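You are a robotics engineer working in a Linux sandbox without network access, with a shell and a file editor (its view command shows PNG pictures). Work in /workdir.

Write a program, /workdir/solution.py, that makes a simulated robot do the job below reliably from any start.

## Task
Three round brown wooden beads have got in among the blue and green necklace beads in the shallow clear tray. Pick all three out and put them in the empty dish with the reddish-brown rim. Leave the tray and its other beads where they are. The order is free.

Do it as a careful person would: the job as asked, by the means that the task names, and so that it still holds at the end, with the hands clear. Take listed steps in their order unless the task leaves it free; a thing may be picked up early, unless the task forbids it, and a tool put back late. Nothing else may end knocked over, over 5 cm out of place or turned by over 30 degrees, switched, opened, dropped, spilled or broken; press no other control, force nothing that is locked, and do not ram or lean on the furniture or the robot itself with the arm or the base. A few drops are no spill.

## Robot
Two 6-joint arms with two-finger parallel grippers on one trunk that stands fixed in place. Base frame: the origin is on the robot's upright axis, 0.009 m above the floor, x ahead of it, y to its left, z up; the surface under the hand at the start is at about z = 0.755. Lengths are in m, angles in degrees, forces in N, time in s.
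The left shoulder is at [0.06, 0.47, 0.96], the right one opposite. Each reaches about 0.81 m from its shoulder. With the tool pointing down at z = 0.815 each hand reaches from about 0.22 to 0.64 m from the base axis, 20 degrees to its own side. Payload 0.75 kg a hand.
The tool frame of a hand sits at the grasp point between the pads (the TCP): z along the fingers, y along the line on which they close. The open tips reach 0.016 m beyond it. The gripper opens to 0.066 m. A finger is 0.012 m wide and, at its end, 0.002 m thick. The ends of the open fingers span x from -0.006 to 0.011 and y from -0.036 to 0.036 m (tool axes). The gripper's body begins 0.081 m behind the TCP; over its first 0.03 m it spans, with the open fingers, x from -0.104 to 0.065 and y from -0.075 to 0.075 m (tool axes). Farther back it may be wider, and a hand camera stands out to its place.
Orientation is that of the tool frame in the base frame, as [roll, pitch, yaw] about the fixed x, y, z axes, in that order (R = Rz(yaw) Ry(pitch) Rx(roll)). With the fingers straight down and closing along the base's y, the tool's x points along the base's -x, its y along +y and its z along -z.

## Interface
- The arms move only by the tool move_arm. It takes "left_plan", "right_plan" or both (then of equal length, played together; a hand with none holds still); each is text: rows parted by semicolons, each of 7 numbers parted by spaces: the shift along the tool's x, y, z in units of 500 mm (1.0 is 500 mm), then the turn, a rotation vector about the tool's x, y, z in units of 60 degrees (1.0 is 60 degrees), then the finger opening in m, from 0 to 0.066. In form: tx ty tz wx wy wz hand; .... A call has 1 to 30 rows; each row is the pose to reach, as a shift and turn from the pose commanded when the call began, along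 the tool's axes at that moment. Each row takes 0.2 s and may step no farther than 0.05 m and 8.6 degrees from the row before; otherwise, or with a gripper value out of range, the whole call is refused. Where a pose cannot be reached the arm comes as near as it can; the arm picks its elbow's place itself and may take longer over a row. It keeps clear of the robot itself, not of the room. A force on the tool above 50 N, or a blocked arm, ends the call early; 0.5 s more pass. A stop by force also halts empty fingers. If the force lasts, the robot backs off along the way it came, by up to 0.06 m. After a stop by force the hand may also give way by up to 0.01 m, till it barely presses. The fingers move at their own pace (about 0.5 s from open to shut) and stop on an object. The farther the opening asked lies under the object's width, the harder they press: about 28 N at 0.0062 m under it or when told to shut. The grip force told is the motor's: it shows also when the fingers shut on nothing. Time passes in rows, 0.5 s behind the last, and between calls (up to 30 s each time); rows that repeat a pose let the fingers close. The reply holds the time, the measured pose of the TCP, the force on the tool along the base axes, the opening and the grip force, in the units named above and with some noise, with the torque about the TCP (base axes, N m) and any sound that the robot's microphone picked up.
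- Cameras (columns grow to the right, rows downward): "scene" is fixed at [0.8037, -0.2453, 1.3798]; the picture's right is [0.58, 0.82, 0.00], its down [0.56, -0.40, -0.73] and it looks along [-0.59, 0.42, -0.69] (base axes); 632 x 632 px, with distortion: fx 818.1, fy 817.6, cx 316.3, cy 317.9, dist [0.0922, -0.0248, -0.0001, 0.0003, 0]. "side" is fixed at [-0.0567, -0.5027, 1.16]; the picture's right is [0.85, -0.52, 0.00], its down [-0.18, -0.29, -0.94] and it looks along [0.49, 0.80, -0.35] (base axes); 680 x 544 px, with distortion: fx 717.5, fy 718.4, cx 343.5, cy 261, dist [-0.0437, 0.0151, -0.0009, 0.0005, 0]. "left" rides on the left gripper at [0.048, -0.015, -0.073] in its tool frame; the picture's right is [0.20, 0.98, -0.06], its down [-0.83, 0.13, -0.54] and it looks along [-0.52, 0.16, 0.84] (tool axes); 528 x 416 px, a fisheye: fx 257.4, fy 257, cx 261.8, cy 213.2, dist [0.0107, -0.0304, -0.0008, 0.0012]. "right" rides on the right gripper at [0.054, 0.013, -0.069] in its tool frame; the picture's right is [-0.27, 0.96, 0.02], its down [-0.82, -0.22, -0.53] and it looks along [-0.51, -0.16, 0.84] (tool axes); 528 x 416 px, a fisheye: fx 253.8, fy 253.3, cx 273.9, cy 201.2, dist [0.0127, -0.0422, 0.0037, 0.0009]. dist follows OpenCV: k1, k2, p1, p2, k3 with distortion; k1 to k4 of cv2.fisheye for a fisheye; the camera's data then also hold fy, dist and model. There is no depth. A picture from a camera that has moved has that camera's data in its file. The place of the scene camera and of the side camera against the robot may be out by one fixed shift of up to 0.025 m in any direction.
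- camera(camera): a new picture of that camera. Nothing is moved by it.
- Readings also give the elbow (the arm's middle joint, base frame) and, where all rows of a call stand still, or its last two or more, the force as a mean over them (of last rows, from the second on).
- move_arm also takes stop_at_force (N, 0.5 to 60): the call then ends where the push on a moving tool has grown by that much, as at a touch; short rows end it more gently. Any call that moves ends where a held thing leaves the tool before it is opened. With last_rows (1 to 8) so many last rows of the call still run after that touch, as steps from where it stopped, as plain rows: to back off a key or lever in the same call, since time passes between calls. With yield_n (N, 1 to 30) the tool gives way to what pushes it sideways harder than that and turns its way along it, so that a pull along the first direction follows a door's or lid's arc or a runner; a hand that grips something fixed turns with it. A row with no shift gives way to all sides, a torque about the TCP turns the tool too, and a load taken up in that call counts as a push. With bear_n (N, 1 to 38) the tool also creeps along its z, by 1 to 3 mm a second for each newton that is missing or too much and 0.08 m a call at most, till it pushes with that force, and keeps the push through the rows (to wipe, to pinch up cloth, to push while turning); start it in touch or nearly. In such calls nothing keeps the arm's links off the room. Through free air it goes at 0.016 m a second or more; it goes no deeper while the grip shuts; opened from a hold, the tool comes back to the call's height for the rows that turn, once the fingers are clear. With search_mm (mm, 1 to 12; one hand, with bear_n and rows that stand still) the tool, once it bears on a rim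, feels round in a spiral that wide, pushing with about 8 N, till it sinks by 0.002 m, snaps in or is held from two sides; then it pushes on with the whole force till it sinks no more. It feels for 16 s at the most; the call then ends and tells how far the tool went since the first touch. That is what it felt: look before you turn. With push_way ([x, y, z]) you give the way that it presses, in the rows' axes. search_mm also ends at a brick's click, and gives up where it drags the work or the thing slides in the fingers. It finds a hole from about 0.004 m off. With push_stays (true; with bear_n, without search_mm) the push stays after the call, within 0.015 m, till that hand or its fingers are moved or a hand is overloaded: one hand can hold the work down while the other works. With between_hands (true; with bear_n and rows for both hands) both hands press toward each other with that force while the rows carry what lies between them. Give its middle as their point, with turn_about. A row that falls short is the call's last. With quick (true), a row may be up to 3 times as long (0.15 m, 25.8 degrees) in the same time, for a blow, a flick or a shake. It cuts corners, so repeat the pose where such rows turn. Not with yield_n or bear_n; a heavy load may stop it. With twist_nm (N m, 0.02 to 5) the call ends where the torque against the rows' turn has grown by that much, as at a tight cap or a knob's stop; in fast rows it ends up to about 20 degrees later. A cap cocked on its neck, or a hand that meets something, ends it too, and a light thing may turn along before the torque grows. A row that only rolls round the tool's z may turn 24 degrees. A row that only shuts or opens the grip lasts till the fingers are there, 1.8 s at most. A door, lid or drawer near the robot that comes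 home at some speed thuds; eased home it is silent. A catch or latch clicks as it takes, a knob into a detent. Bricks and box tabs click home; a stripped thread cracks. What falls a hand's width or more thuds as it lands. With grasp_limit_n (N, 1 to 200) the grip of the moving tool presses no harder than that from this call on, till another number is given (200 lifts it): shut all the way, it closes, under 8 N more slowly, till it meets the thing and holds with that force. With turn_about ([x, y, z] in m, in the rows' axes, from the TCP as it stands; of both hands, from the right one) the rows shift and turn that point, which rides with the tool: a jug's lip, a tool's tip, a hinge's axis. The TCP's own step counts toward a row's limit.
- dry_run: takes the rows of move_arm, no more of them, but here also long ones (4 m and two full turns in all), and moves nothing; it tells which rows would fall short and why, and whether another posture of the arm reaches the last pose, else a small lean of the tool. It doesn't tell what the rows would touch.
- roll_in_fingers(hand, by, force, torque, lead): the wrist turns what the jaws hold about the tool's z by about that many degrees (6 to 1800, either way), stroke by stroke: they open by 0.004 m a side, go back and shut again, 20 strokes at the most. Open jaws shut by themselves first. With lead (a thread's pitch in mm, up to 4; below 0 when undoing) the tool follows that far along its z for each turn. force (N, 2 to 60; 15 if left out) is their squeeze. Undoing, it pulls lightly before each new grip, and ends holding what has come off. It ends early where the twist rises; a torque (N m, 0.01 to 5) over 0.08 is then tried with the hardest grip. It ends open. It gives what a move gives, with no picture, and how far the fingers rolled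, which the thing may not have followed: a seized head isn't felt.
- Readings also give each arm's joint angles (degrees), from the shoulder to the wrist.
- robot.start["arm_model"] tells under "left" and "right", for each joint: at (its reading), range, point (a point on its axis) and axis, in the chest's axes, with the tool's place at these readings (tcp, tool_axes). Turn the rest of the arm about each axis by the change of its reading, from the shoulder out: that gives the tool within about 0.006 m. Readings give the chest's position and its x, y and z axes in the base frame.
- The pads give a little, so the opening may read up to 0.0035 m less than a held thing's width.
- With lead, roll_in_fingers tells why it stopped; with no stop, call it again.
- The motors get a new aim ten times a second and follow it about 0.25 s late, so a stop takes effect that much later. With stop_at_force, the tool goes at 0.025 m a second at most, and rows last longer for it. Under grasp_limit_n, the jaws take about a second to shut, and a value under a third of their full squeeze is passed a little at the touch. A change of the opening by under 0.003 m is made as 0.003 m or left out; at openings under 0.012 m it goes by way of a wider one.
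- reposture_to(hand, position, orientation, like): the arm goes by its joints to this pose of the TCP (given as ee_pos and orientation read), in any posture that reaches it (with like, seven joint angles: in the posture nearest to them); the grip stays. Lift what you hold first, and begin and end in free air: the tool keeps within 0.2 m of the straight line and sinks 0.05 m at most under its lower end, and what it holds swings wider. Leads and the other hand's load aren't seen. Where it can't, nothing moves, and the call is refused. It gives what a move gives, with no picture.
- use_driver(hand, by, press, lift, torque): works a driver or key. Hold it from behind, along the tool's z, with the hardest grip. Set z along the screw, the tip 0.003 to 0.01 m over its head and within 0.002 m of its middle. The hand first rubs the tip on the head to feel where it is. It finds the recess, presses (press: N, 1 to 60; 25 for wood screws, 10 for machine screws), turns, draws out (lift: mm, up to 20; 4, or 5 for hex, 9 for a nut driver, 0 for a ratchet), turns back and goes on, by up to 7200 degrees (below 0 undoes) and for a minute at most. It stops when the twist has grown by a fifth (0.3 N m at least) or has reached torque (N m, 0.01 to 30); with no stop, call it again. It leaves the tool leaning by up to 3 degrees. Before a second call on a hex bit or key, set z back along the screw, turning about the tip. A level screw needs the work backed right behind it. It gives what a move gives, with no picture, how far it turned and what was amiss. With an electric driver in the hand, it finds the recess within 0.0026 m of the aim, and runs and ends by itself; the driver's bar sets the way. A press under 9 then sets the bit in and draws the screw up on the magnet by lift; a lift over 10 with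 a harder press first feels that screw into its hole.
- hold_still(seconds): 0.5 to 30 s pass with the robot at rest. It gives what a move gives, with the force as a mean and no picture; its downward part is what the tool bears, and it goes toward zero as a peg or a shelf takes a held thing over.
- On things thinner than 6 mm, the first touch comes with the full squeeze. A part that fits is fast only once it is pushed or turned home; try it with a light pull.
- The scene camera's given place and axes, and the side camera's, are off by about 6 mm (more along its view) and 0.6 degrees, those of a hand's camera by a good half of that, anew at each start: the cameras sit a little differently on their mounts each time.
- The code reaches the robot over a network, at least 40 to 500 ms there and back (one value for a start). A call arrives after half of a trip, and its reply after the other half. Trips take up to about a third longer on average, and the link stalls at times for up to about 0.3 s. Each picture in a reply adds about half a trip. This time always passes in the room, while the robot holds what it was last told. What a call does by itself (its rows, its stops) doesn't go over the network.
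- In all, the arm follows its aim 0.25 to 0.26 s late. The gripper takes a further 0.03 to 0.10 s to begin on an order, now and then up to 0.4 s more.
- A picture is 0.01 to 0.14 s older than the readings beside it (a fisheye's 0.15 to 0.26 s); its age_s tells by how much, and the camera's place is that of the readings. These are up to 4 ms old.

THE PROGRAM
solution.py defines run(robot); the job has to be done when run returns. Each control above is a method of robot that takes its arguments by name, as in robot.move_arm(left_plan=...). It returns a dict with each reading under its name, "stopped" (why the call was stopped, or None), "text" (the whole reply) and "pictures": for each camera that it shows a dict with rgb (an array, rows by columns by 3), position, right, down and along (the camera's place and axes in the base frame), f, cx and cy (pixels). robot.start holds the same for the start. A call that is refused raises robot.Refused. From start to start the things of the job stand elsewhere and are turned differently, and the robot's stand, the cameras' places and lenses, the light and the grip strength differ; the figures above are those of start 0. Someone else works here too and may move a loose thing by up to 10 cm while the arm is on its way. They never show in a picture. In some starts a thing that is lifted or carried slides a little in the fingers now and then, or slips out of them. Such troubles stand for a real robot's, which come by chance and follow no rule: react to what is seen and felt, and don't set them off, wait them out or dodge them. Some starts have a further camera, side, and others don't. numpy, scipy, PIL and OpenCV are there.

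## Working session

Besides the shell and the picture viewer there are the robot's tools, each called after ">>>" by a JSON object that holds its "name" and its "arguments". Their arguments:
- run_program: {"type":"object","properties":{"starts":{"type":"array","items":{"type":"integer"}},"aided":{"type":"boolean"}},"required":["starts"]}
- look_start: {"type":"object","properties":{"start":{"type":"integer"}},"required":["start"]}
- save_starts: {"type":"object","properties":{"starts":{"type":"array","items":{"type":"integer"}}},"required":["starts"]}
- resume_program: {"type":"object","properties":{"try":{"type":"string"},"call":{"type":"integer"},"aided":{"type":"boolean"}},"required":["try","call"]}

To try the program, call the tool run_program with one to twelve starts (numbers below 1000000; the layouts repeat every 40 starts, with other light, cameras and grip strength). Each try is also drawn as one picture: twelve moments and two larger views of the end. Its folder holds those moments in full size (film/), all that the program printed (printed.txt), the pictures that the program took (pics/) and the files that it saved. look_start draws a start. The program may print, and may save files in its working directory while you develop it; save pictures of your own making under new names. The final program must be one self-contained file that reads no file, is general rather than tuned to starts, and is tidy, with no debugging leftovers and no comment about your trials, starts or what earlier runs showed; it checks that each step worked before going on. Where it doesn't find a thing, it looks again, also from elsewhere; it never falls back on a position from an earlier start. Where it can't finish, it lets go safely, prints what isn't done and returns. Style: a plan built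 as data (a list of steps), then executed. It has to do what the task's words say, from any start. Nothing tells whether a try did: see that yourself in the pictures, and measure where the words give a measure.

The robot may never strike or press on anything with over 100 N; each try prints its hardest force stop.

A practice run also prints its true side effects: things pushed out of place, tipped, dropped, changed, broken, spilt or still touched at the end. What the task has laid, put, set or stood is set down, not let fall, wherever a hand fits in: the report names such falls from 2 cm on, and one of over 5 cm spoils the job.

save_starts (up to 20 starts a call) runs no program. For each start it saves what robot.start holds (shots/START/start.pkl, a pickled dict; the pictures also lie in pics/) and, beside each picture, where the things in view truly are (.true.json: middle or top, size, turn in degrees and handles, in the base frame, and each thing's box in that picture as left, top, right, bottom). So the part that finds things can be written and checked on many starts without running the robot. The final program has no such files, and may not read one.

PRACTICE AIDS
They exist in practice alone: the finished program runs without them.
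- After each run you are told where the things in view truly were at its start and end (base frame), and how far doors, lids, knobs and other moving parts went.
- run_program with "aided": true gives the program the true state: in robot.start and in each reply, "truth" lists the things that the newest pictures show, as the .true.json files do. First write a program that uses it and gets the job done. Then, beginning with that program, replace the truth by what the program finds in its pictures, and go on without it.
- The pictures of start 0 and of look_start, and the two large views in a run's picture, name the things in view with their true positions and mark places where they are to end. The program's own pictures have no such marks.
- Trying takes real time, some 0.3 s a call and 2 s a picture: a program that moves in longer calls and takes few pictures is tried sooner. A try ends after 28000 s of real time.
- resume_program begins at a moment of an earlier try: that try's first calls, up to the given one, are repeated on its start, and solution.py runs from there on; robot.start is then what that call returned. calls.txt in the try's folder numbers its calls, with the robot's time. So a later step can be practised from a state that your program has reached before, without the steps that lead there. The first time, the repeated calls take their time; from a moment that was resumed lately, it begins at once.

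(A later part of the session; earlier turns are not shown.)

>>> {"name": "run_program", "arguments": {"starts": [51,54,55,56,59,60,62,64,65,69]}}

```text
start 51: the program ran to its end; ended at 266 s after 157 calls; force stops 0; side effects: none; picture: runs/011_start51/film.png
truly, at the start (base frame, m): wooden bead middle [0.511, 0.018, 0.834], turned 78.0 degrees; sorting dish top [0.462, -0.21, 0.827], turned -155.0 degrees; wooden bead middle [0.545, 0.045, 0.834], turned -153.0 degrees; wooden bead middle [0.56, 0.025, 0.834], turned 103.0 degrees; bead tray middle [0.536, 0.029, 0.831], turned -47.0 degrees; faceted bead middle [0.491, 0.036, 0.829], turned -24.0 degrees; sorting dish middle [0.462, -0.21, 0.837], turned -155.0 degrees; small crystal bead middle [0.532, 0.034, 0.827], turned -17.0 degrees; small crystal bead middle [0.535, 0.056, 0.827], turned -46.0 degrees; small crystal bead middle [0.531, 0.028, 0.827], turned -61.0 degrees; small crystal bead middle [0.534, 0.017, 0.827], turned -57.0 degrees; small crystal bead middle [0.535, 0.006, 0.827], turned -57.0 degrees; small crystal bead middle [0.543, 0.017, 0.827], turned -42.0 degrees; speckled bead middle [0.536, -0.011, 0.83], turned -147.0 degrees; pearl bead middle [0.538, -0.02, 0.829], turned -54.0 degrees; speckled bead middle [0.547, -0.018, 0.83], turned -119.0 degrees
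truly, at the end (base frame, m): wooden bead middle [0.475, -0.202, 0.836], turned 65.0 degrees; sorting dish top [0.465, -0.207, 0.827], turned -155.0 degrees; wooden bead middle [0.483, -0.231, 0.836], turned -37.0 degrees; wooden bead middle [0.456, -0.209, 0.836], turned 156.0 degrees; bead tray middle [0.536, 0.029, 0.831], turned -47.0 degrees; power key of the scale middle [0.519, 0.446, 0.843], slid to -0.0 (shut 0.0, open 0.002); tare key of the scale middle [0.531, 0.371, 0.843], slid to -0.0 (shut 0.0, open 0.002); faceted bead middle [0.532, -0.409, 0.829], turned -5.0 degrees; pearl bead middle [0.526, -0.387, 0.829], turned -32.0 degrees; pearl bead middle [0.53, -0.395, 0.829], turned -106.0 degrees; small crystal bead middle [0.524, -0.38, 0.827], turned 143.0 degrees; oval bead middle [0.54, -0.399, 0.832], turned -42.0 degrees; speckled bead middle [0.532, -0.379, 0.829], turned 69.0 degrees; pearl bead middle [0.535, -0.388, 0.829], turned 106.0 degrees; pearl bead middle [0.544, -0.409, 0.829], turned 42.0 degrees; crystal bead middle [0.532, -0.367, 0.829], turned -42.0 degrees
truly, parts that move: power key of the scale slides from 0 (shut) to 2 (open) mm: -0 at the start, -0 to -0 on the way, -0 at the end; tare key of the scale slides from 0 (shut) to 2 (open) mm: -0 at the start, -0 to -0 on the way, -0 at the end
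Done: all three wooden beads lie in the dish.
SUMMARY calls 158 time 265.7 cpu 10 []

start 54: the program ran to its end; ended at 267 s after 156 calls; force stops 0; side effects: none; picture: runs/011_start54/film.png
truly, at the start (base frame, m): wooden bead middle [0.501, 0.095, 0.768], turned -164.0 degrees; sorting dish top [0.326, -0.183, 0.762], turned 88.0 degrees; wooden bead middle [0.487, 0.052, 0.768], turned 133.0 degrees; wooden bead middle [0.467, 0.067, 0.768], turned 133.0 degrees; bead tray middle [0.491, 0.07, 0.766], turned 150.0 degrees; crystal bead middle [0.467, 0.136, 0.762], turned -145.0 degrees; speckled bead middle [0.466, 0.112, 0.765], turned 80.0 degrees; speckled bead middle [0.479, 0.109, 0.765], turned 50.0 degrees; crystal bead middle [0.465, 0.095, 0.763], turned 146.0 degrees; small crystal bead middle [0.464, 0.087, 0.762], turned -180.0 degrees; small crystal bead middle [0.485, 0.093, 0.762], turned 139.0 degrees; small crystal bead middle [0.481, 0.08, 0.762], turned 154.0 degrees; small crystal bead middle [0.489, 0.082, 0.762], turned 139.0 degrees; small crystal bead middle [0.495, 0.073, 0.762], turned 135.0 degrees; large pearl bead middle [0.519, 0.282, 0.768], turned 34.0 degrees; small crystal bead middle [0.496, 0.066, 0.762], turned 180.0 degrees
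truly, at the end (base frame, m): wooden bead middle [0.337, -0.182, 0.772], turned 29.0 degrees; sorting dish top [0.332, -0.175, 0.762], turned 88.0 degrees; wooden bead middle [0.304, -0.183, 0.771], turned 159.0 degrees; wooden bead middle [0.33, -0.163, 0.771], turned 54.0 degrees; bead tray middle [0.493, 0.07, 0.766], turned 151.0 degrees; tare key of the scale middle [0.426, 0.46, 0.778], slid to -0.0 (shut 0.0, open 0.002); tweezers middle [0.434, -0.441, 0.763], turned -51.0 degrees; leaf of the tweezers middle [0.434, -0.433, 0.763], turned to -0.0 degrees (shut 0.0, open 5.0); power key of the scale middle [0.441, 0.535, 0.778], slid to -0.0 (shut 0.0, open 0.002); bead scale middle [0.483, 0.487, 0.77], turned -102.0 degrees; arm of the pliers middle [0.474, -0.55, 0.762], turned to 0.0 degrees (shut 0.0, open 30.0); pearl bead middle [0.457, -0.364, 0.764], turned -110.0 degrees; faceted bead middle [0.419, -0.321, 0.764], turned -36.0 degrees; pearl bead middle [0.429, -0.327, 0.764], turned 11.0 degrees; oval bead middle [0.431, -0.317, 0.766], turned -73.0 degrees; chain-nose pliers middle [0.49, -0.578, 0.762], turned -3.0 degrees
truly, parts that move: leaf of the tweezers turns from 0 (shut) to 5 (open) degrees: -0 at the start, -0 to -0 on the way, -0 at the end; arm of the pliers turns from 0 (shut) to 30 (open) degrees: 0 at the start, 0 to 0 on the way, 0 at the end; tare key of the scale slides from 0 (shut) to 2 (open) mm: -0 at the start, -0 to -0 on the way, -0 at the end; power key of the scale slides from 0 (shut) to 2 (open) mm: -0 at the start, -0 to -0 on the way, -0 at the end
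Done: all three wooden beads lie in the dish.
SUMMARY calls 157 time 266.8 cpu 11 []

start 55: the program ran to its end; ended at 275 s after 147 calls; force stops 0; side effects: none; picture: runs/011_start55/film.png
truly, at the start (base frame, m): wooden bead middle [0.408, 0.372, 0.678], turned -88.0 degrees; sorting dish top [0.343, 0.216, 0.672], turned 172.0 degrees; wooden bead middle [0.443, 0.392, 0.678], turned -60.0 degrees; wooden bead middle [0.447, 0.37, 0.678], turned -84.0 degrees; bead tray middle [0.43, 0.383, 0.676], turned -72.0 degrees; sorting dish middle [0.343, 0.216, 0.68], turned 172.0 degrees; faceted bead middle [0.396, 0.405, 0.674], turned -49.0 degrees; speckled bead middle [0.415, 0.35, 0.675], turned -171.0 degrees; pearl bead middle [0.412, 0.341, 0.674], turned -82.0 degrees; crystal bead middle [0.408, 0.324, 0.673], turned 0.0 degrees; speckled bead middle [0.421, 0.34, 0.675], turned -141.0 degrees; small crystal bead middle [0.42, 0.364, 0.672], turned -82.0 degrees; small crystal bead middle [0.423, 0.374, 0.672], turned -82.0 degrees; small crystal bead middle [0.425, 0.383, 0.672], turned -86.0 degrees; small crystal bead middle [0.428, 0.388, 0.672], turned -42.0 degrees; crystal bead middle [0.432, 0.35, 0.674], turned -76.0 degrees
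truly, at the end (base frame, m): wooden bead middle [0.368, 0.214, 0.68], turned -143.0 degrees; sorting dish top [0.353, 0.207, 0.672], turned 172.0 degrees; wooden bead middle [0.346, 0.186, 0.68], turned -168.0 degrees; wooden bead middle [0.335, 0.209, 0.68], turned -64.0 degrees; bead tray middle [0.421, 0.386, 0.676], turned -72.0 degrees; large pearl bead middle [0.304, 0.524, 0.678], turned 57.0 degrees; large pearl bead middle [0.302, 0.536, 0.678], turned 131.0 degrees; large pearl bead middle [0.29, 0.538, 0.678], turned 20.0 degrees; large pearl bead middle [0.32, 0.54, 0.678], turned -155.0 degrees; large pearl bead middle [0.31, 0.544, 0.678], turned -118.0 degrees; large pearl bead middle [0.298, 0.547, 0.678], turned -81.0 degrees; large pearl bead middle [0.287, 0.549, 0.678], turned 57.0 degrees; pearl dish middle [0.303, 0.541, 0.68], turned -54.0 degrees; large pearl bead middle [0.318, 0.552, 0.678], turned -17.0 degrees; large pearl bead middle [0.306, 0.555, 0.678], turned 20.0 degrees; large pearl bead middle [0.295, 0.558, 0.678], turned -17.0 degrees
Done: all three wooden beads lie in the dish.
SUMMARY calls 148 time 274.6 cpu 11 []

start 56: the program ran to its end; ended at 303 s after 184 calls; force stops 0; side effects: none; picture: runs/011_start56/film.png
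truly, at the start (base frame, m): wooden bead middle [0.481, -0.017, 0.707], turned -26.0 degrees; sorting dish top [0.359, -0.064, 0.701], turned -72.0 degrees; wooden bead middle [0.479, 0.024, 0.707], turned -158.0 degrees; wooden bead middle [0.51, 0.021, 0.707], turned 96.0 degrees; bead tray middle [0.481, 0.008, 0.705], turned -9.0 degrees; faceted bead middle [0.506, -0.318, 0.703], turned -23.0 degrees; speckled bead middle [0.491, -0.327, 0.704], turned 51.0 degrees; oval bead middle [0.492, -0.347, 0.705], turned -60.0 degrees; speckled bead middle [0.503, -0.345, 0.704], turned 14.0 degrees; bead box middle [0.508, -0.353, 0.711], turned -97.0 degrees; large pearl bead middle [0.465, 0.183, 0.707], turned -10.0 degrees; flower pendant middle [0.568, -0.199, 0.702], turned -87.0 degrees; large pearl bead middle [0.474, 0.19, 0.707], turned 64.0 degrees; large pearl bead middle [0.472, 0.202, 0.707], turned -47.0 degrees; faceted bead middle [0.531, -0.356, 0.703], turned -97.0 degrees; oval bead middle [0.573, -0.177, 0.703], turned -1.0 degrees
truly, at the end (base frame, m): wooden bead middle [0.353, -0.055, 0.709], turned 23.0 degrees; sorting dish top [0.363, -0.071, 0.701], turned -72.0 degrees; wooden bead middle [0.34, -0.08, 0.71], turned 126.0 degrees; wooden bead middle [0.371, -0.084, 0.71], turned 129.0 degrees; bead tray middle [0.486, 0.005, 0.705], turned -10.0 degrees; lid middle [0.492, 0.62, 0.862], turned -44.0 degrees; bottle of distilled water middle [0.492, 0.62, 0.782], turned -44.0 degrees; power key of the scale middle [0.414, 0.347, 0.716], slid to -0.0 (shut 0.0, open 0.001); tweezers middle [0.502, -0.509, 0.703], turned -32.0 degrees; leaf of the tweezers middle [0.499, -0.501, 0.703], turned to -0.0 degrees (shut 0.0, open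 5.0); bead scale middle [0.471, 0.335, 0.709], turned -64.0 degrees; bead box middle [0.508, -0.353, 0.711], turned -97.0 degrees; tare key of the scale middle [0.445, 0.284, 0.716], slid to -0.0 (shut 0.0, open 0.001); arm of the pliers middle [0.522, -0.562, 0.702], turned to 0.0 degrees (shut 0.0, open 30.0); chain-nose pliers middle [0.528, -0.592, 0.702], turned -20.0 degrees
truly, parts that move: leaf of the tweezers turns from 0 (shut) to 5 (open) degrees: -0 at the start, -0 to -0 on the way, -0 at the end; power key of the scale slides from 0 (shut) to 1 (open) mm: -0 at the start, -0 to -0 on the way, -0 at the end; tare key of the scale slides from 0 (shut) to 1 (open) mm: -0 at the start, -0 to -0 on the way, -0 at the end; arm of the pliers turns from 0 (shut) to 30 (open) degrees: 0 at the start, 0 to 0 on the way, 0 at the end
Done: all three wooden beads lie in the dish.
SUMMARY calls 185 time 303.0 cpu 11 ['97 close in: the fingers do not settle on the bead']

start 59: the program ran to its end; ended at 310 s after 159 calls; force stops 0; side effects: none; picture: runs/011_start59/film.png
truly, at the start (base frame, m): wooden bead middle [0.504, -0.049, 0.749], turned 34.0 degrees; sorting dish top [0.266, -0.188, 0.743], turned 176.0 degrees; wooden bead middle [0.465, -0.028, 0.749], turned 34.0 degrees; wooden bead middle [0.483, -0.011, 0.749], turned 54.0 degrees; bead tray middle [0.482, -0.035, 0.747], turned 50.0 degrees; crystal bead middle [0.402, -0.346, 0.744], turned -62.0 degrees; faceted bead middle [0.415, -0.348, 0.745], turned -25.0 degrees; pearl bead middle [0.406, -0.354, 0.745], turned -163.0 degrees; speckled bead middle [0.398, -0.358, 0.746], turned 49.0 degrees; flower pendant middle [0.489, -0.234, 0.744], turned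 -95.0 degrees; pearl bead middle [0.422, -0.356, 0.745], turned 12.0 degrees; pearl bead middle [0.413, -0.359, 0.745], turned 59.0 degrees; pearl bead middle [0.406, -0.363, 0.745], turned 123.0 degrees; pearl bead middle [0.389, -0.364, 0.745], turned -52.0 degrees; pearl bead middle [0.397, -0.367, 0.745], turned 86.0 degrees; pearl bead middle [0.427, -0.366, 0.745], turned -15.0 degrees
truly, at the end (base frame, m): wooden bead middle [0.258, -0.198, 0.752], turned 135.0 degrees; sorting dish top [0.269, -0.184, 0.743], turned 176.0 degrees; wooden bead middle [0.282, -0.209, 0.752], turned -3.0 degrees; wooden bead middle [0.279, -0.173, 0.752], turned 51.0 degrees; bead tray middle [0.482, -0.035, 0.747], turned 50.0 degrees; power key of the scale middle [0.407, 0.372, 0.759], slid to -0.0 (shut 0.0, open 0.002); faceted bead middle [0.388, -0.386, 0.745], turned -25.0 degrees; arm of the pliers middle [0.353, -0.584, 0.743], turned to 0.0 degrees (shut 0.0, open 30.0); pearl bead middle [0.398, -0.39, 0.745], turned 22.0 degrees; oval bead middle [0.398, -0.38, 0.747], turned -62.0 degrees; small crystal bead middle [0.416, -0.419, 0.743], turned -99.0 degrees; pearl bead middle [0.39, -0.372, 0.745], turned -126.0 degrees; crystal bead middle [0.407, -0.387, 0.744], turned 12.0 degrees; bead box middle [0.416, -0.387, 0.753], turned -99.0 degrees; pearl bead middle [0.389, -0.364, 0.745], turned -52.0 degrees; pearl bead middle [0.397, -0.367, 0.745], turned 86.0 degrees
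truly, parts that move: power key of the scale slides from 0 (shut) to 2 (open) mm: -0 at the start, -0 to -0 on the way, -0 at the end; tare key of the scale slides from 0 (shut) to 2 (open) mm: -0 at the start, -0 to -0 on the way, -0 at the end; arm of the pliers turns from 0 (shut) to 30 (open) degrees: 0 at the start, 0 to 0 on the way, 0 at the end
Done: all three wooden beads lie in the dish.
SUMMARY calls 160 time 309.9 cpu 12 []

start 60: the program ran to its end; ended at 302 s after 169 calls; force stops 0; side effects: none; picture: runs/011_start60/film.png
truly, at the start (base frame, m): wooden bead middle [0.505, 0.061, 0.738], turned 94.0 degrees; sorting dish top [0.284, -0.095, 0.732], turned 9.0 degrees; wooden bead middle [0.473, 0.04, 0.738], turned 94.0 degrees; wooden bead middle [0.461, 0.061, 0.738], turned -39.0 degrees; bead tray middle [0.485, 0.05, 0.735], turned 111.0 degrees; crystal bead middle [0.443, -0.205, 0.733], turned -49.0 degrees; faceted bead middle [0.455, -0.204, 0.734], turned -12.0 degrees; speckled bead middle [0.442, -0.215, 0.734], turned 62.0 degrees; pearl bead middle [0.448, -0.211, 0.733], turned -150.0 degrees; pearl bead middle [0.436, -0.222, 0.733], turned -39.0 degrees; pearl bead middle [0.455, -0.213, 0.733], turned 72.0 degrees; pearl bead middle [0.462, -0.21, 0.733], turned 25.0 degrees; pearl bead middle [0.449, -0.218, 0.733], turned 136.0 degrees; pearl bead middle [0.443, -0.224, 0.733], turned 99.0 degrees; pearl bead middle [0.438, -0.23, 0.733], turned -113.0 degrees; crystal bead middle [0.457, -0.221, 0.733], turned 62.0 degrees
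truly, at the end (base frame, m): wooden bead middle [0.309, -0.089, 0.741], turned 11.0 degrees; sorting dish top [0.286, -0.092, 0.732], turned 8.0 degrees; wooden bead middle [0.274, -0.077, 0.741], turned 165.0 degrees; wooden bead middle [0.284, -0.112, 0.741], turned -118.0 degrees; bead tray middle [0.485, 0.05, 0.735], turned 111.0 degrees; lid middle [0.445, 0.605, 0.917], turned -60.0 degrees; bottle of distilled water middle [0.445, 0.605, 0.825], turned -60.0 degrees; power key of the scale middle [0.366, 0.451, 0.746], slid to -0.0 (shut 0.0, open 0.001); tare key of the scale middle [0.371, 0.385, 0.746], slid to -0.0 (shut 0.0, open 0.001); bead scale middle [0.411, 0.421, 0.738], turned -86.0 degrees; chain-nose pliers middle [0.531, -0.501, 0.732], turned -34.0 degrees; arm of the pliers middle [0.533, -0.472, 0.732], turned to 0.0 degrees (shut 0.0, open 30.0); start key of the ultrasonic cleaner middle [0.609, 0.503, 0.83], slid to -0.0 (shut 0.0, open 0.001); large pearl bead middle [0.423, 0.26, 0.737], turned -8.0 degrees; large pearl bead middle [0.414, 0.252, 0.737], turned -45.0 degrees; faceted bead middle [0.439, -0.241, 0.734], turned -12.0 degrees
truly, parts that move: leaf of the tweezers turns from 0 (shut) to 5 (open) degrees: -0 at the start, -0 to -0 on the way, -0 at the end; arm of the pliers turns from 0 (shut) to 30 (open) degrees: 0 at the start, 0 to 0 on the way, 0 at the end; power key of the scale slides from 0 (shut) to 1 (open) mm: -0 at the start, -0 to -0 on the way, -0 at the end; tare key of the scale slides from 0 (shut) to 1 (open) mm: -0 at the start, -0 to -0 on the way, -0 at the end; start key of the ultrasonic cleaner slides from 0 (shut) to 1 (open) mm: -0 at the start, -0 to -0 on the way, -0 at the end
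Done: all three wooden beads lie in the dish.
SUMMARY calls 170 time 301.6 cpu 11 []

start 62: the program ran to its end; ended at 316 s after 156 calls; force stops 0; side effects: none; picture: runs/011_start62/film.png
truly, at the start (base frame, m): wooden bead middle [0.417, 0.478, 0.745], turned 150.0 degrees; sorting dish top [0.328, 0.161, 0.739], turned 116.0 degrees; wooden bead middle [0.411, 0.438, 0.745], turned -144.0 degrees; wooden bead middle [0.378, 0.445, 0.745], turned 156.0 degrees; bead tray middle [0.412, 0.454, 0.742], turned 160.0 degrees; small crystal bead middle [0.424, 0.433, 0.739], turned 161.0 degrees; small crystal bead middle [0.385, 0.465, 0.739], turned -169.0 degrees; small crystal bead middle [0.417, 0.452, 0.739], turned -170.0 degrees; small crystal bead middle [0.401, 0.462, 0.739], turned 165.0 degrees; crystal bead middle [0.385, 0.473, 0.74], turned 156.0 degrees; small crystal bead middle [0.416, 0.458, 0.739], turned 146.0 degrees; small crystal bead middle [0.409, 0.465, 0.739], turned 150.0 degrees; small crystal bead middle [0.403, 0.474, 0.739], turned 150.0 degrees; speckled bead middle [0.383, 0.488, 0.741], turned 91.0 degrees; speckled bead middle [0.395, 0.487, 0.741], turned 60.0 degrees; pearl bead middle [0.39, 0.494, 0.74], turned 152.0 degrees
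truly, at the end (base frame, m): wooden bead middle [0.322, 0.14, 0.748], turned 32.0 degrees; sorting dish top [0.338, 0.157, 0.739], turned 116.0 degrees; wooden bead middle [0.356, 0.156, 0.748], turned 136.0 degrees; wooden bead middle [0.325, 0.167, 0.747], turned 39.0 degrees; bead tray middle [0.412, 0.455, 0.742], turned 160.0 degrees; large pearl bead middle [0.245, 0.488, 0.745], turned -134.0 degrees; large pearl bead middle [0.235, 0.467, 0.745], turned 78.0 degrees; large pearl bead middle [0.238, 0.499, 0.745], turned 4.0 degrees; large pearl bead middle [0.233, 0.488, 0.745], turned -97.0 degrees; large pearl bead middle [0.228, 0.477, 0.745], turned 152.0 degrees; large pearl bead middle [0.226, 0.497, 0.745], turned 41.0 degrees; large pearl bead middle [0.23, 0.508, 0.745], turned -171.0 degrees; large pearl bead middle [0.221, 0.486, 0.745], turned -60.0 degrees; pearl dish middle [0.228, 0.482, 0.747], turned -33.0 degrees; large pearl bead middle [0.217, 0.476, 0.745], turned 41.0 degrees; large pearl bead middle [0.219, 0.507, 0.745], turned 115.0 degrees
Done: all three wooden beads lie in the dish.
SUMMARY calls 157 time 316.0 cpu 12 []

start 64: the program ran to its end; ended at 4769 s after 2823 calls; force stops 3, the hardest at 50 N; side effects: none; picture: runs/011_start64/film.png
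truly, at the start (base frame, m): wooden bead middle [0.466, 0.123, 0.699], turned -43.0 degrees; sorting dish top [0.297, -0.168, 0.693], turned 177.0 degrees; wooden bead middle [0.459, 0.075, 0.699], turned -138.0 degrees; wooden bead middle [0.429, 0.089, 0.699], turned -158.0 degrees; bead tray middle [0.464, 0.099, 0.697], turned 166.0 degrees; crystal bead middle [0.427, 0.15, 0.694], turned -128.0 degrees; speckled bead middle [0.433, 0.129, 0.696], turned 97.0 degrees; pearl bead middle [0.438, 0.135, 0.695], turned 158.0 degrees; speckled bead middle [0.444, 0.129, 0.696], turned 66.0 degrees; crystal bead middle [0.436, 0.114, 0.695], turned 162.0 degrees; small crystal bead middle [0.453, 0.117, 0.693], turned 156.0 degrees; small crystal bead middle [0.453, 0.105, 0.693], turned 171.0 degrees; sorting dish middle [0.297, -0.168, 0.701], turned 177.0 degrees; small crystal bead middle [0.47, 0.097, 0.693], turned -164.0 degrees; faceted bead middle [0.502, 0.116, 0.695], turned -171.0 degrees; small crystal bead middle [0.478, 0.079, 0.693], turned 167.0 degrees
truly, at the end (base frame, m): wooden bead middle [0.276, -0.147, 0.702], turned 10.0 degrees; sorting dish top [0.3, -0.172, 0.693], turned 177.0 degrees; wooden bead middle [0.264, -0.169, 0.702], turned 6.0 degrees; wooden bead middle [0.424, 0.089, 0.699], turned -155.0 degrees; bead tray middle [0.463, 0.096, 0.697], turned 166.0 degrees; tare key of the scale middle [0.414, 0.383, 0.708], slid to -0.0 (shut 0.0, open 0.001); bead scale middle [0.467, 0.399, 0.7], turned -111.0 degrees; tweezers middle [0.465, -0.378, 0.694], turned -24.0 degrees; leaf of the tweezers middle [0.461, -0.371, 0.694], turned to -0.0 degrees (shut 0.0, open 5.0); arm of the pliers middle [0.526, -0.422, 0.694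], turned to -0.0 degrees (shut 0.0, open 30.0); chain-nose pliers middle [0.557, -0.424, 0.694], turned 54.0 degrees; pearl bead middle [0.499, -0.263, 0.695], turned 13.0 degrees; small crystal bead middle [0.493, -0.26, 0.693], turned -172.0 degrees; pearl bead middle [0.507, -0.266, 0.695], turned -61.0 degrees; small crystal bead middle [0.49, -0.254, 0.693], turned 77.0 degrees; speckled bead middle [0.498, -0.254, 0.696], turned 114.0 degrees
truly, parts that move: leaf of the tweezers turns from 0 (shut) to 5 (open) degrees: -0 at the start, -0 to -0 on the way, -0 at the end; arm of the pliers turns from 0 (shut) to 30 (open) degrees: -0 at the start, -0 to -0 on the way, -0 at the end; tare key of the scale slides from 0 (shut) to 1 (open) mm: -0 at the start, -0 to -0 on the way, -0 at the end; power key of the scale slides from 0 (shut) to 1 (open) mm: -0 at the start, -0 to -0 on the way, -0 at the end
ar: 2, the hardest at 50 N']", "call 2776: ['stops so far: 2, the hardest at 50 N']", "call 2777: ['stops so far: 2, the hardest at 50 N']", "call 2778: ['stops so far: 2, the hardest at 50 N']", "call 2779: ['stops so far: 2, the hardest at 50 N']", "call 2780: ['stops so far: 2, the hardest at 50 N']", "call 2781: ['stops so far: 2, the hardest at 50 N']", "call 2782: ['stops so far: 2, the hardest at 50 N']", "call 2783: ['stops so far: 2, the hardest at 50 N']", "call 2784: ['stops so far: 2, the hardest at 50 N']", "call 2785: ['stops so far: 2, the hardest at 50 N']", "call 2786: ['stops so far: 2, the hardest at 50 N']", "call 2787: ['stops so far: 2, the hardest at 50 N']", "call 2788: ['stops so far: 2, the hardest at 50 N']", "call 2789: ['stops so far: 2, the hardest at 50 N']", "call 2790: ['stops so far: 2, the hardest at 50 N']", "call 2791: ['stops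 so far: 2, the hardest at 50 N']", "call 2792: ['stops so far: 2, the hardest at 50 N']", '2793 lower: stopped in row 4 (left hand): the force on the tool passed its limit a', "call 2794: ['stops so far: 3, the hardest at 50 N']", '2794 inspect the dish: the hand camera does not see the dish', "call 2796: ['stops so far: 3, the hardest at 50 N']", "call 2797: ['stops so far: 3, the hardest at 50 N']", "call 2798: ['stops so far: 3, the hardest at 50 N']", "call 2803: ['stops so far: 3, the hardest at 50 N']", "call 2804: ['stops so far: 3, the hardest at 50 N']", "call 2805: ['stops so far: 3, the hardest at 50 N']", '2805 inspect the dish: the hand camera does not see the dish', "call 2807: ['stops so far: 3, the hardest at 50 N']", "call 2808: ['stops so far: 3, the hardest at 50 N']", "call 2809: ['stops so far: 3, the hardest at 50 N']", "call 2810: ['stops so far: 3, the hardest at 50 N']", "call 2811: ['stops so far: 3, the hardest at 50 N']", "call 2812: ['stops so far: 3, the hardest at 50 N']", "call 2813: ['stops so far: 3, the hardest at 50 N']", "call 2814: ['stops so far: 3, the hardest at 50 N']", "call 2815: ['stops so far: 3, the hardest at 50 N']", "call 2816: ['stops so far: 3, the hardest at 50 N']", "call 2817: ['stops so far: 3, the hardest at 50 N']", "call 2818: ['stops so far: 3, the hardest at 50 N']", "call 2819: ['stops so far: 3, the hardest at 50 N']", "call 2820: ['stops so far: 3, the hardest at 50 N']", "call 2821: ['stops so far: 3, the hardest at 50 N']", "call 2822: ['stops so far: 3, the hardest at 50 N']", "call 2823: ['stops so far: 3, the hardest at 50 N']"]

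start 65: the program ran to its end; ended at 282 s after 170 calls; force stops 0; side effects: none; picture: runs/011_start65/film.png
truly, at the start (base frame, m): wooden bead middle [0.541, -0.006, 0.735], turned -21.0 degrees; sorting dish top [0.296, -0.018, 0.73], turned 70.0 degrees; wooden bead middle [0.507, -0.026, 0.735], turned 92.0 degrees; wooden bead middle [0.503, -0.005, 0.735], turned 92.0 degrees; bead tray middle [0.52, -0.017, 0.733], turned 109.0 degrees; beading line middle [0.431, -0.101, 0.729]; faceted bead middle [0.428, -0.258, 0.732], turned 11.0 degrees; flower pendant middle [0.471, -0.165, 0.73], turned -94.0 degrees; oval bead middle [0.479, -0.145, 0.731], turned -7.0 degrees; pearl bead middle [0.437, -0.26, 0.731], turned 48.0 degrees; pearl bead middle [0.432, -0.266, 0.731], turned 95.0 degrees; faceted bead middle [0.483, -0.135, 0.731], turned -17.0 degrees; crystal bead middle [0.464, -0.106, 0.73], turned 80.0 degrees; pearl bead middle [0.445, -0.265, 0.731], turned 21.0 degrees; crystal bead middle [0.436, -0.273, 0.731], turned 85.0 degrees; faceted bead middle [0.486, -0.127, 0.731], turned -13.0 degrees
truly, at the end (base frame, m): wooden bead middle [0.308, -0.03, 0.738], turned 65.0 degrees; sorting dish top [0.301, -0.008, 0.73], turned 69.0 degrees; wooden bead middle [0.279, -0.002, 0.738], turned 112.0 degrees; wooden bead middle [0.284, -0.022, 0.738], turned 48.0 degrees; bead tray middle [0.521, -0.016, 0.733], turned 109.0 degrees; power key of the scale middle [0.391, 0.391, 0.744], slid to -0.0 (shut 0.0, open 0.001); lid middle [0.559, 0.625, 0.901], turned -69.0 degrees; bead scale middle [0.446, 0.388, 0.736], turned -55.0 degrees; tare key of the scale middle [0.429, 0.335, 0.744], slid to -0.0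 (shut 0.0, open 0.001); chain-nose pliers middle [0.453, -0.538, 0.73], turned -35.0 degrees; arm of the pliers middle [0.455, -0.508, 0.73], turned to -0.0 degrees (shut 0.0, open 30.0); tweezers middle [0.48, -0.458, 0.731], turned -27.0 degrees; leaf of the tweezers middle [0.477, -0.45, 0.73], turned to -0.0 degrees (shut 0.0, open 5.0); faceted bead middle [0.427, -0.299, 0.732], turned 11.0 degrees; oval bead middle [0.432, -0.289, 0.734], turned -26.0 degrees; bottle of distilled water middle [0.559, 0.625, 0.816], turned -69.0 degrees
truly, parts that move: power key of the scale slides from 0 (shut) to 1 (open) mm: -0 at the start, -0 to -0 on the way, -0 at the end; tare key of the scale slides from 0 (shut) to 1 (open) mm: -0 at the start, -0 to -0 on the way, -0 at the end; arm of the pliers turns from 0 (shut) to 30 (open) degrees: -0 at the start, -0 to -0 on the way, -0 at the end; leaf of the tweezers turns from 0 (shut) to 5 (open) degrees: -0 at the start, -0 to -0 on the way, -0 at the end
Done: all three wooden beads lie in the dish.
SUMMARY calls 171 time 281.5 cpu 11 []

start 69: the program ran to its end; ended at 270 s after 154 calls; force stops 0; side effects: none; picture: runs/011_start69/film.png
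truly, at the start (base frame, m): wooden bead middle [0.575, 0.084, 0.878], turned -4.0 degrees; sorting dish top [0.484, -0.022, 0.871], turned -140.0 degrees; wooden bead middle [0.557, 0.125, 0.878], turned -45.0 degrees; wooden bead middle [0.581, 0.128, 0.879], turned -4.0 degrees; bead tray middle [0.566, 0.11, 0.875], turned 12.0 degrees; sorting dish middle [0.484, -0.022, 0.881], turned -140.0 degrees; faceted bead middle [0.536, 0.074, 0.873], turned 35.0 degrees; small crystal bead middle [0.564, 0.104, 0.871], turned -2.0 degrees; small crystal bead middle [0.586, 0.096, 0.871], turned 2.0 degrees; small crystal bead middle [0.597, 0.115, 0.872], turned 43.0 degrees; crystal bead middle [0.602, 0.108, 0.873], turned 8.0 degrees; speckled bead middle [0.601, 0.089, 0.874], turned -88.0 degrees; speckled bead middle [0.612, 0.095, 0.874], turned -61.0 degrees; pearl bead middle [0.61, 0.085, 0.873], turned 1.0 degrees; crystal bead middle [0.628, 0.077, 0.871], turned 78.0 degrees; beading line middle [0.63, 0.058, 0.869]
truly, at the end (base frame, m): wooden bead middle [0.494, -0.035, 0.882], turned 22.0 degrees; sorting dish top [0.484, -0.022, 0.871], turned -140.0 degrees; wooden bead middle [0.459, -0.032, 0.882], turned -52.0 degrees; wooden bead middle [0.48, -0.004, 0.881], turned -68.0 degrees; bead tray middle [0.566, 0.11, 0.875], turned 12.0 degrees; tare key of the scale middle [0.551, 0.541, 0.887], slid to -0.0 (shut 0.0, open 0.002); power key of the scale middle [0.548, 0.617, 0.887], slid to -0.0 (shut 0.0, open 0.002); large pearl bead middle [0.569, 0.4, 0.878], turned 81.0 degrees; large pearl bead middle [0.573, 0.412, 0.878], turned 7.0 degrees; large pearl bead middle [0.577, 0.424, 0.878], turned 118.0 degrees; large pearl bead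 middle [0.577, 0.39, 0.878], turned 44.0 degrees; large pearl bead middle [0.581, 0.403, 0.878], turned -57.0 degrees; large pearl bead middle [0.585, 0.415, 0.878], turned 44.0 degrees; large pearl bead middle [0.59, 0.427, 0.878], turned -168.0 degrees; pearl dish middle [0.589, 0.398, 0.881], turned -30.0 degrees; large pearl bead middle [0.59, 0.393, 0.878], turned 155.0 degrees
truly, parts that move: tare key of the scale slides from 0 (shut) to 2 (open) mm: -0 at the start, -0 to -0 on the way, -0 at the end; power key of the scale slides from 0 (shut) to 2 (open) mm: -0 at the start, -0 to -0 on the way, -0 at the end
Done: all three wooden beads lie in the dish.
SUMMARY calls 155 time 270.2 cpu 11 []
```

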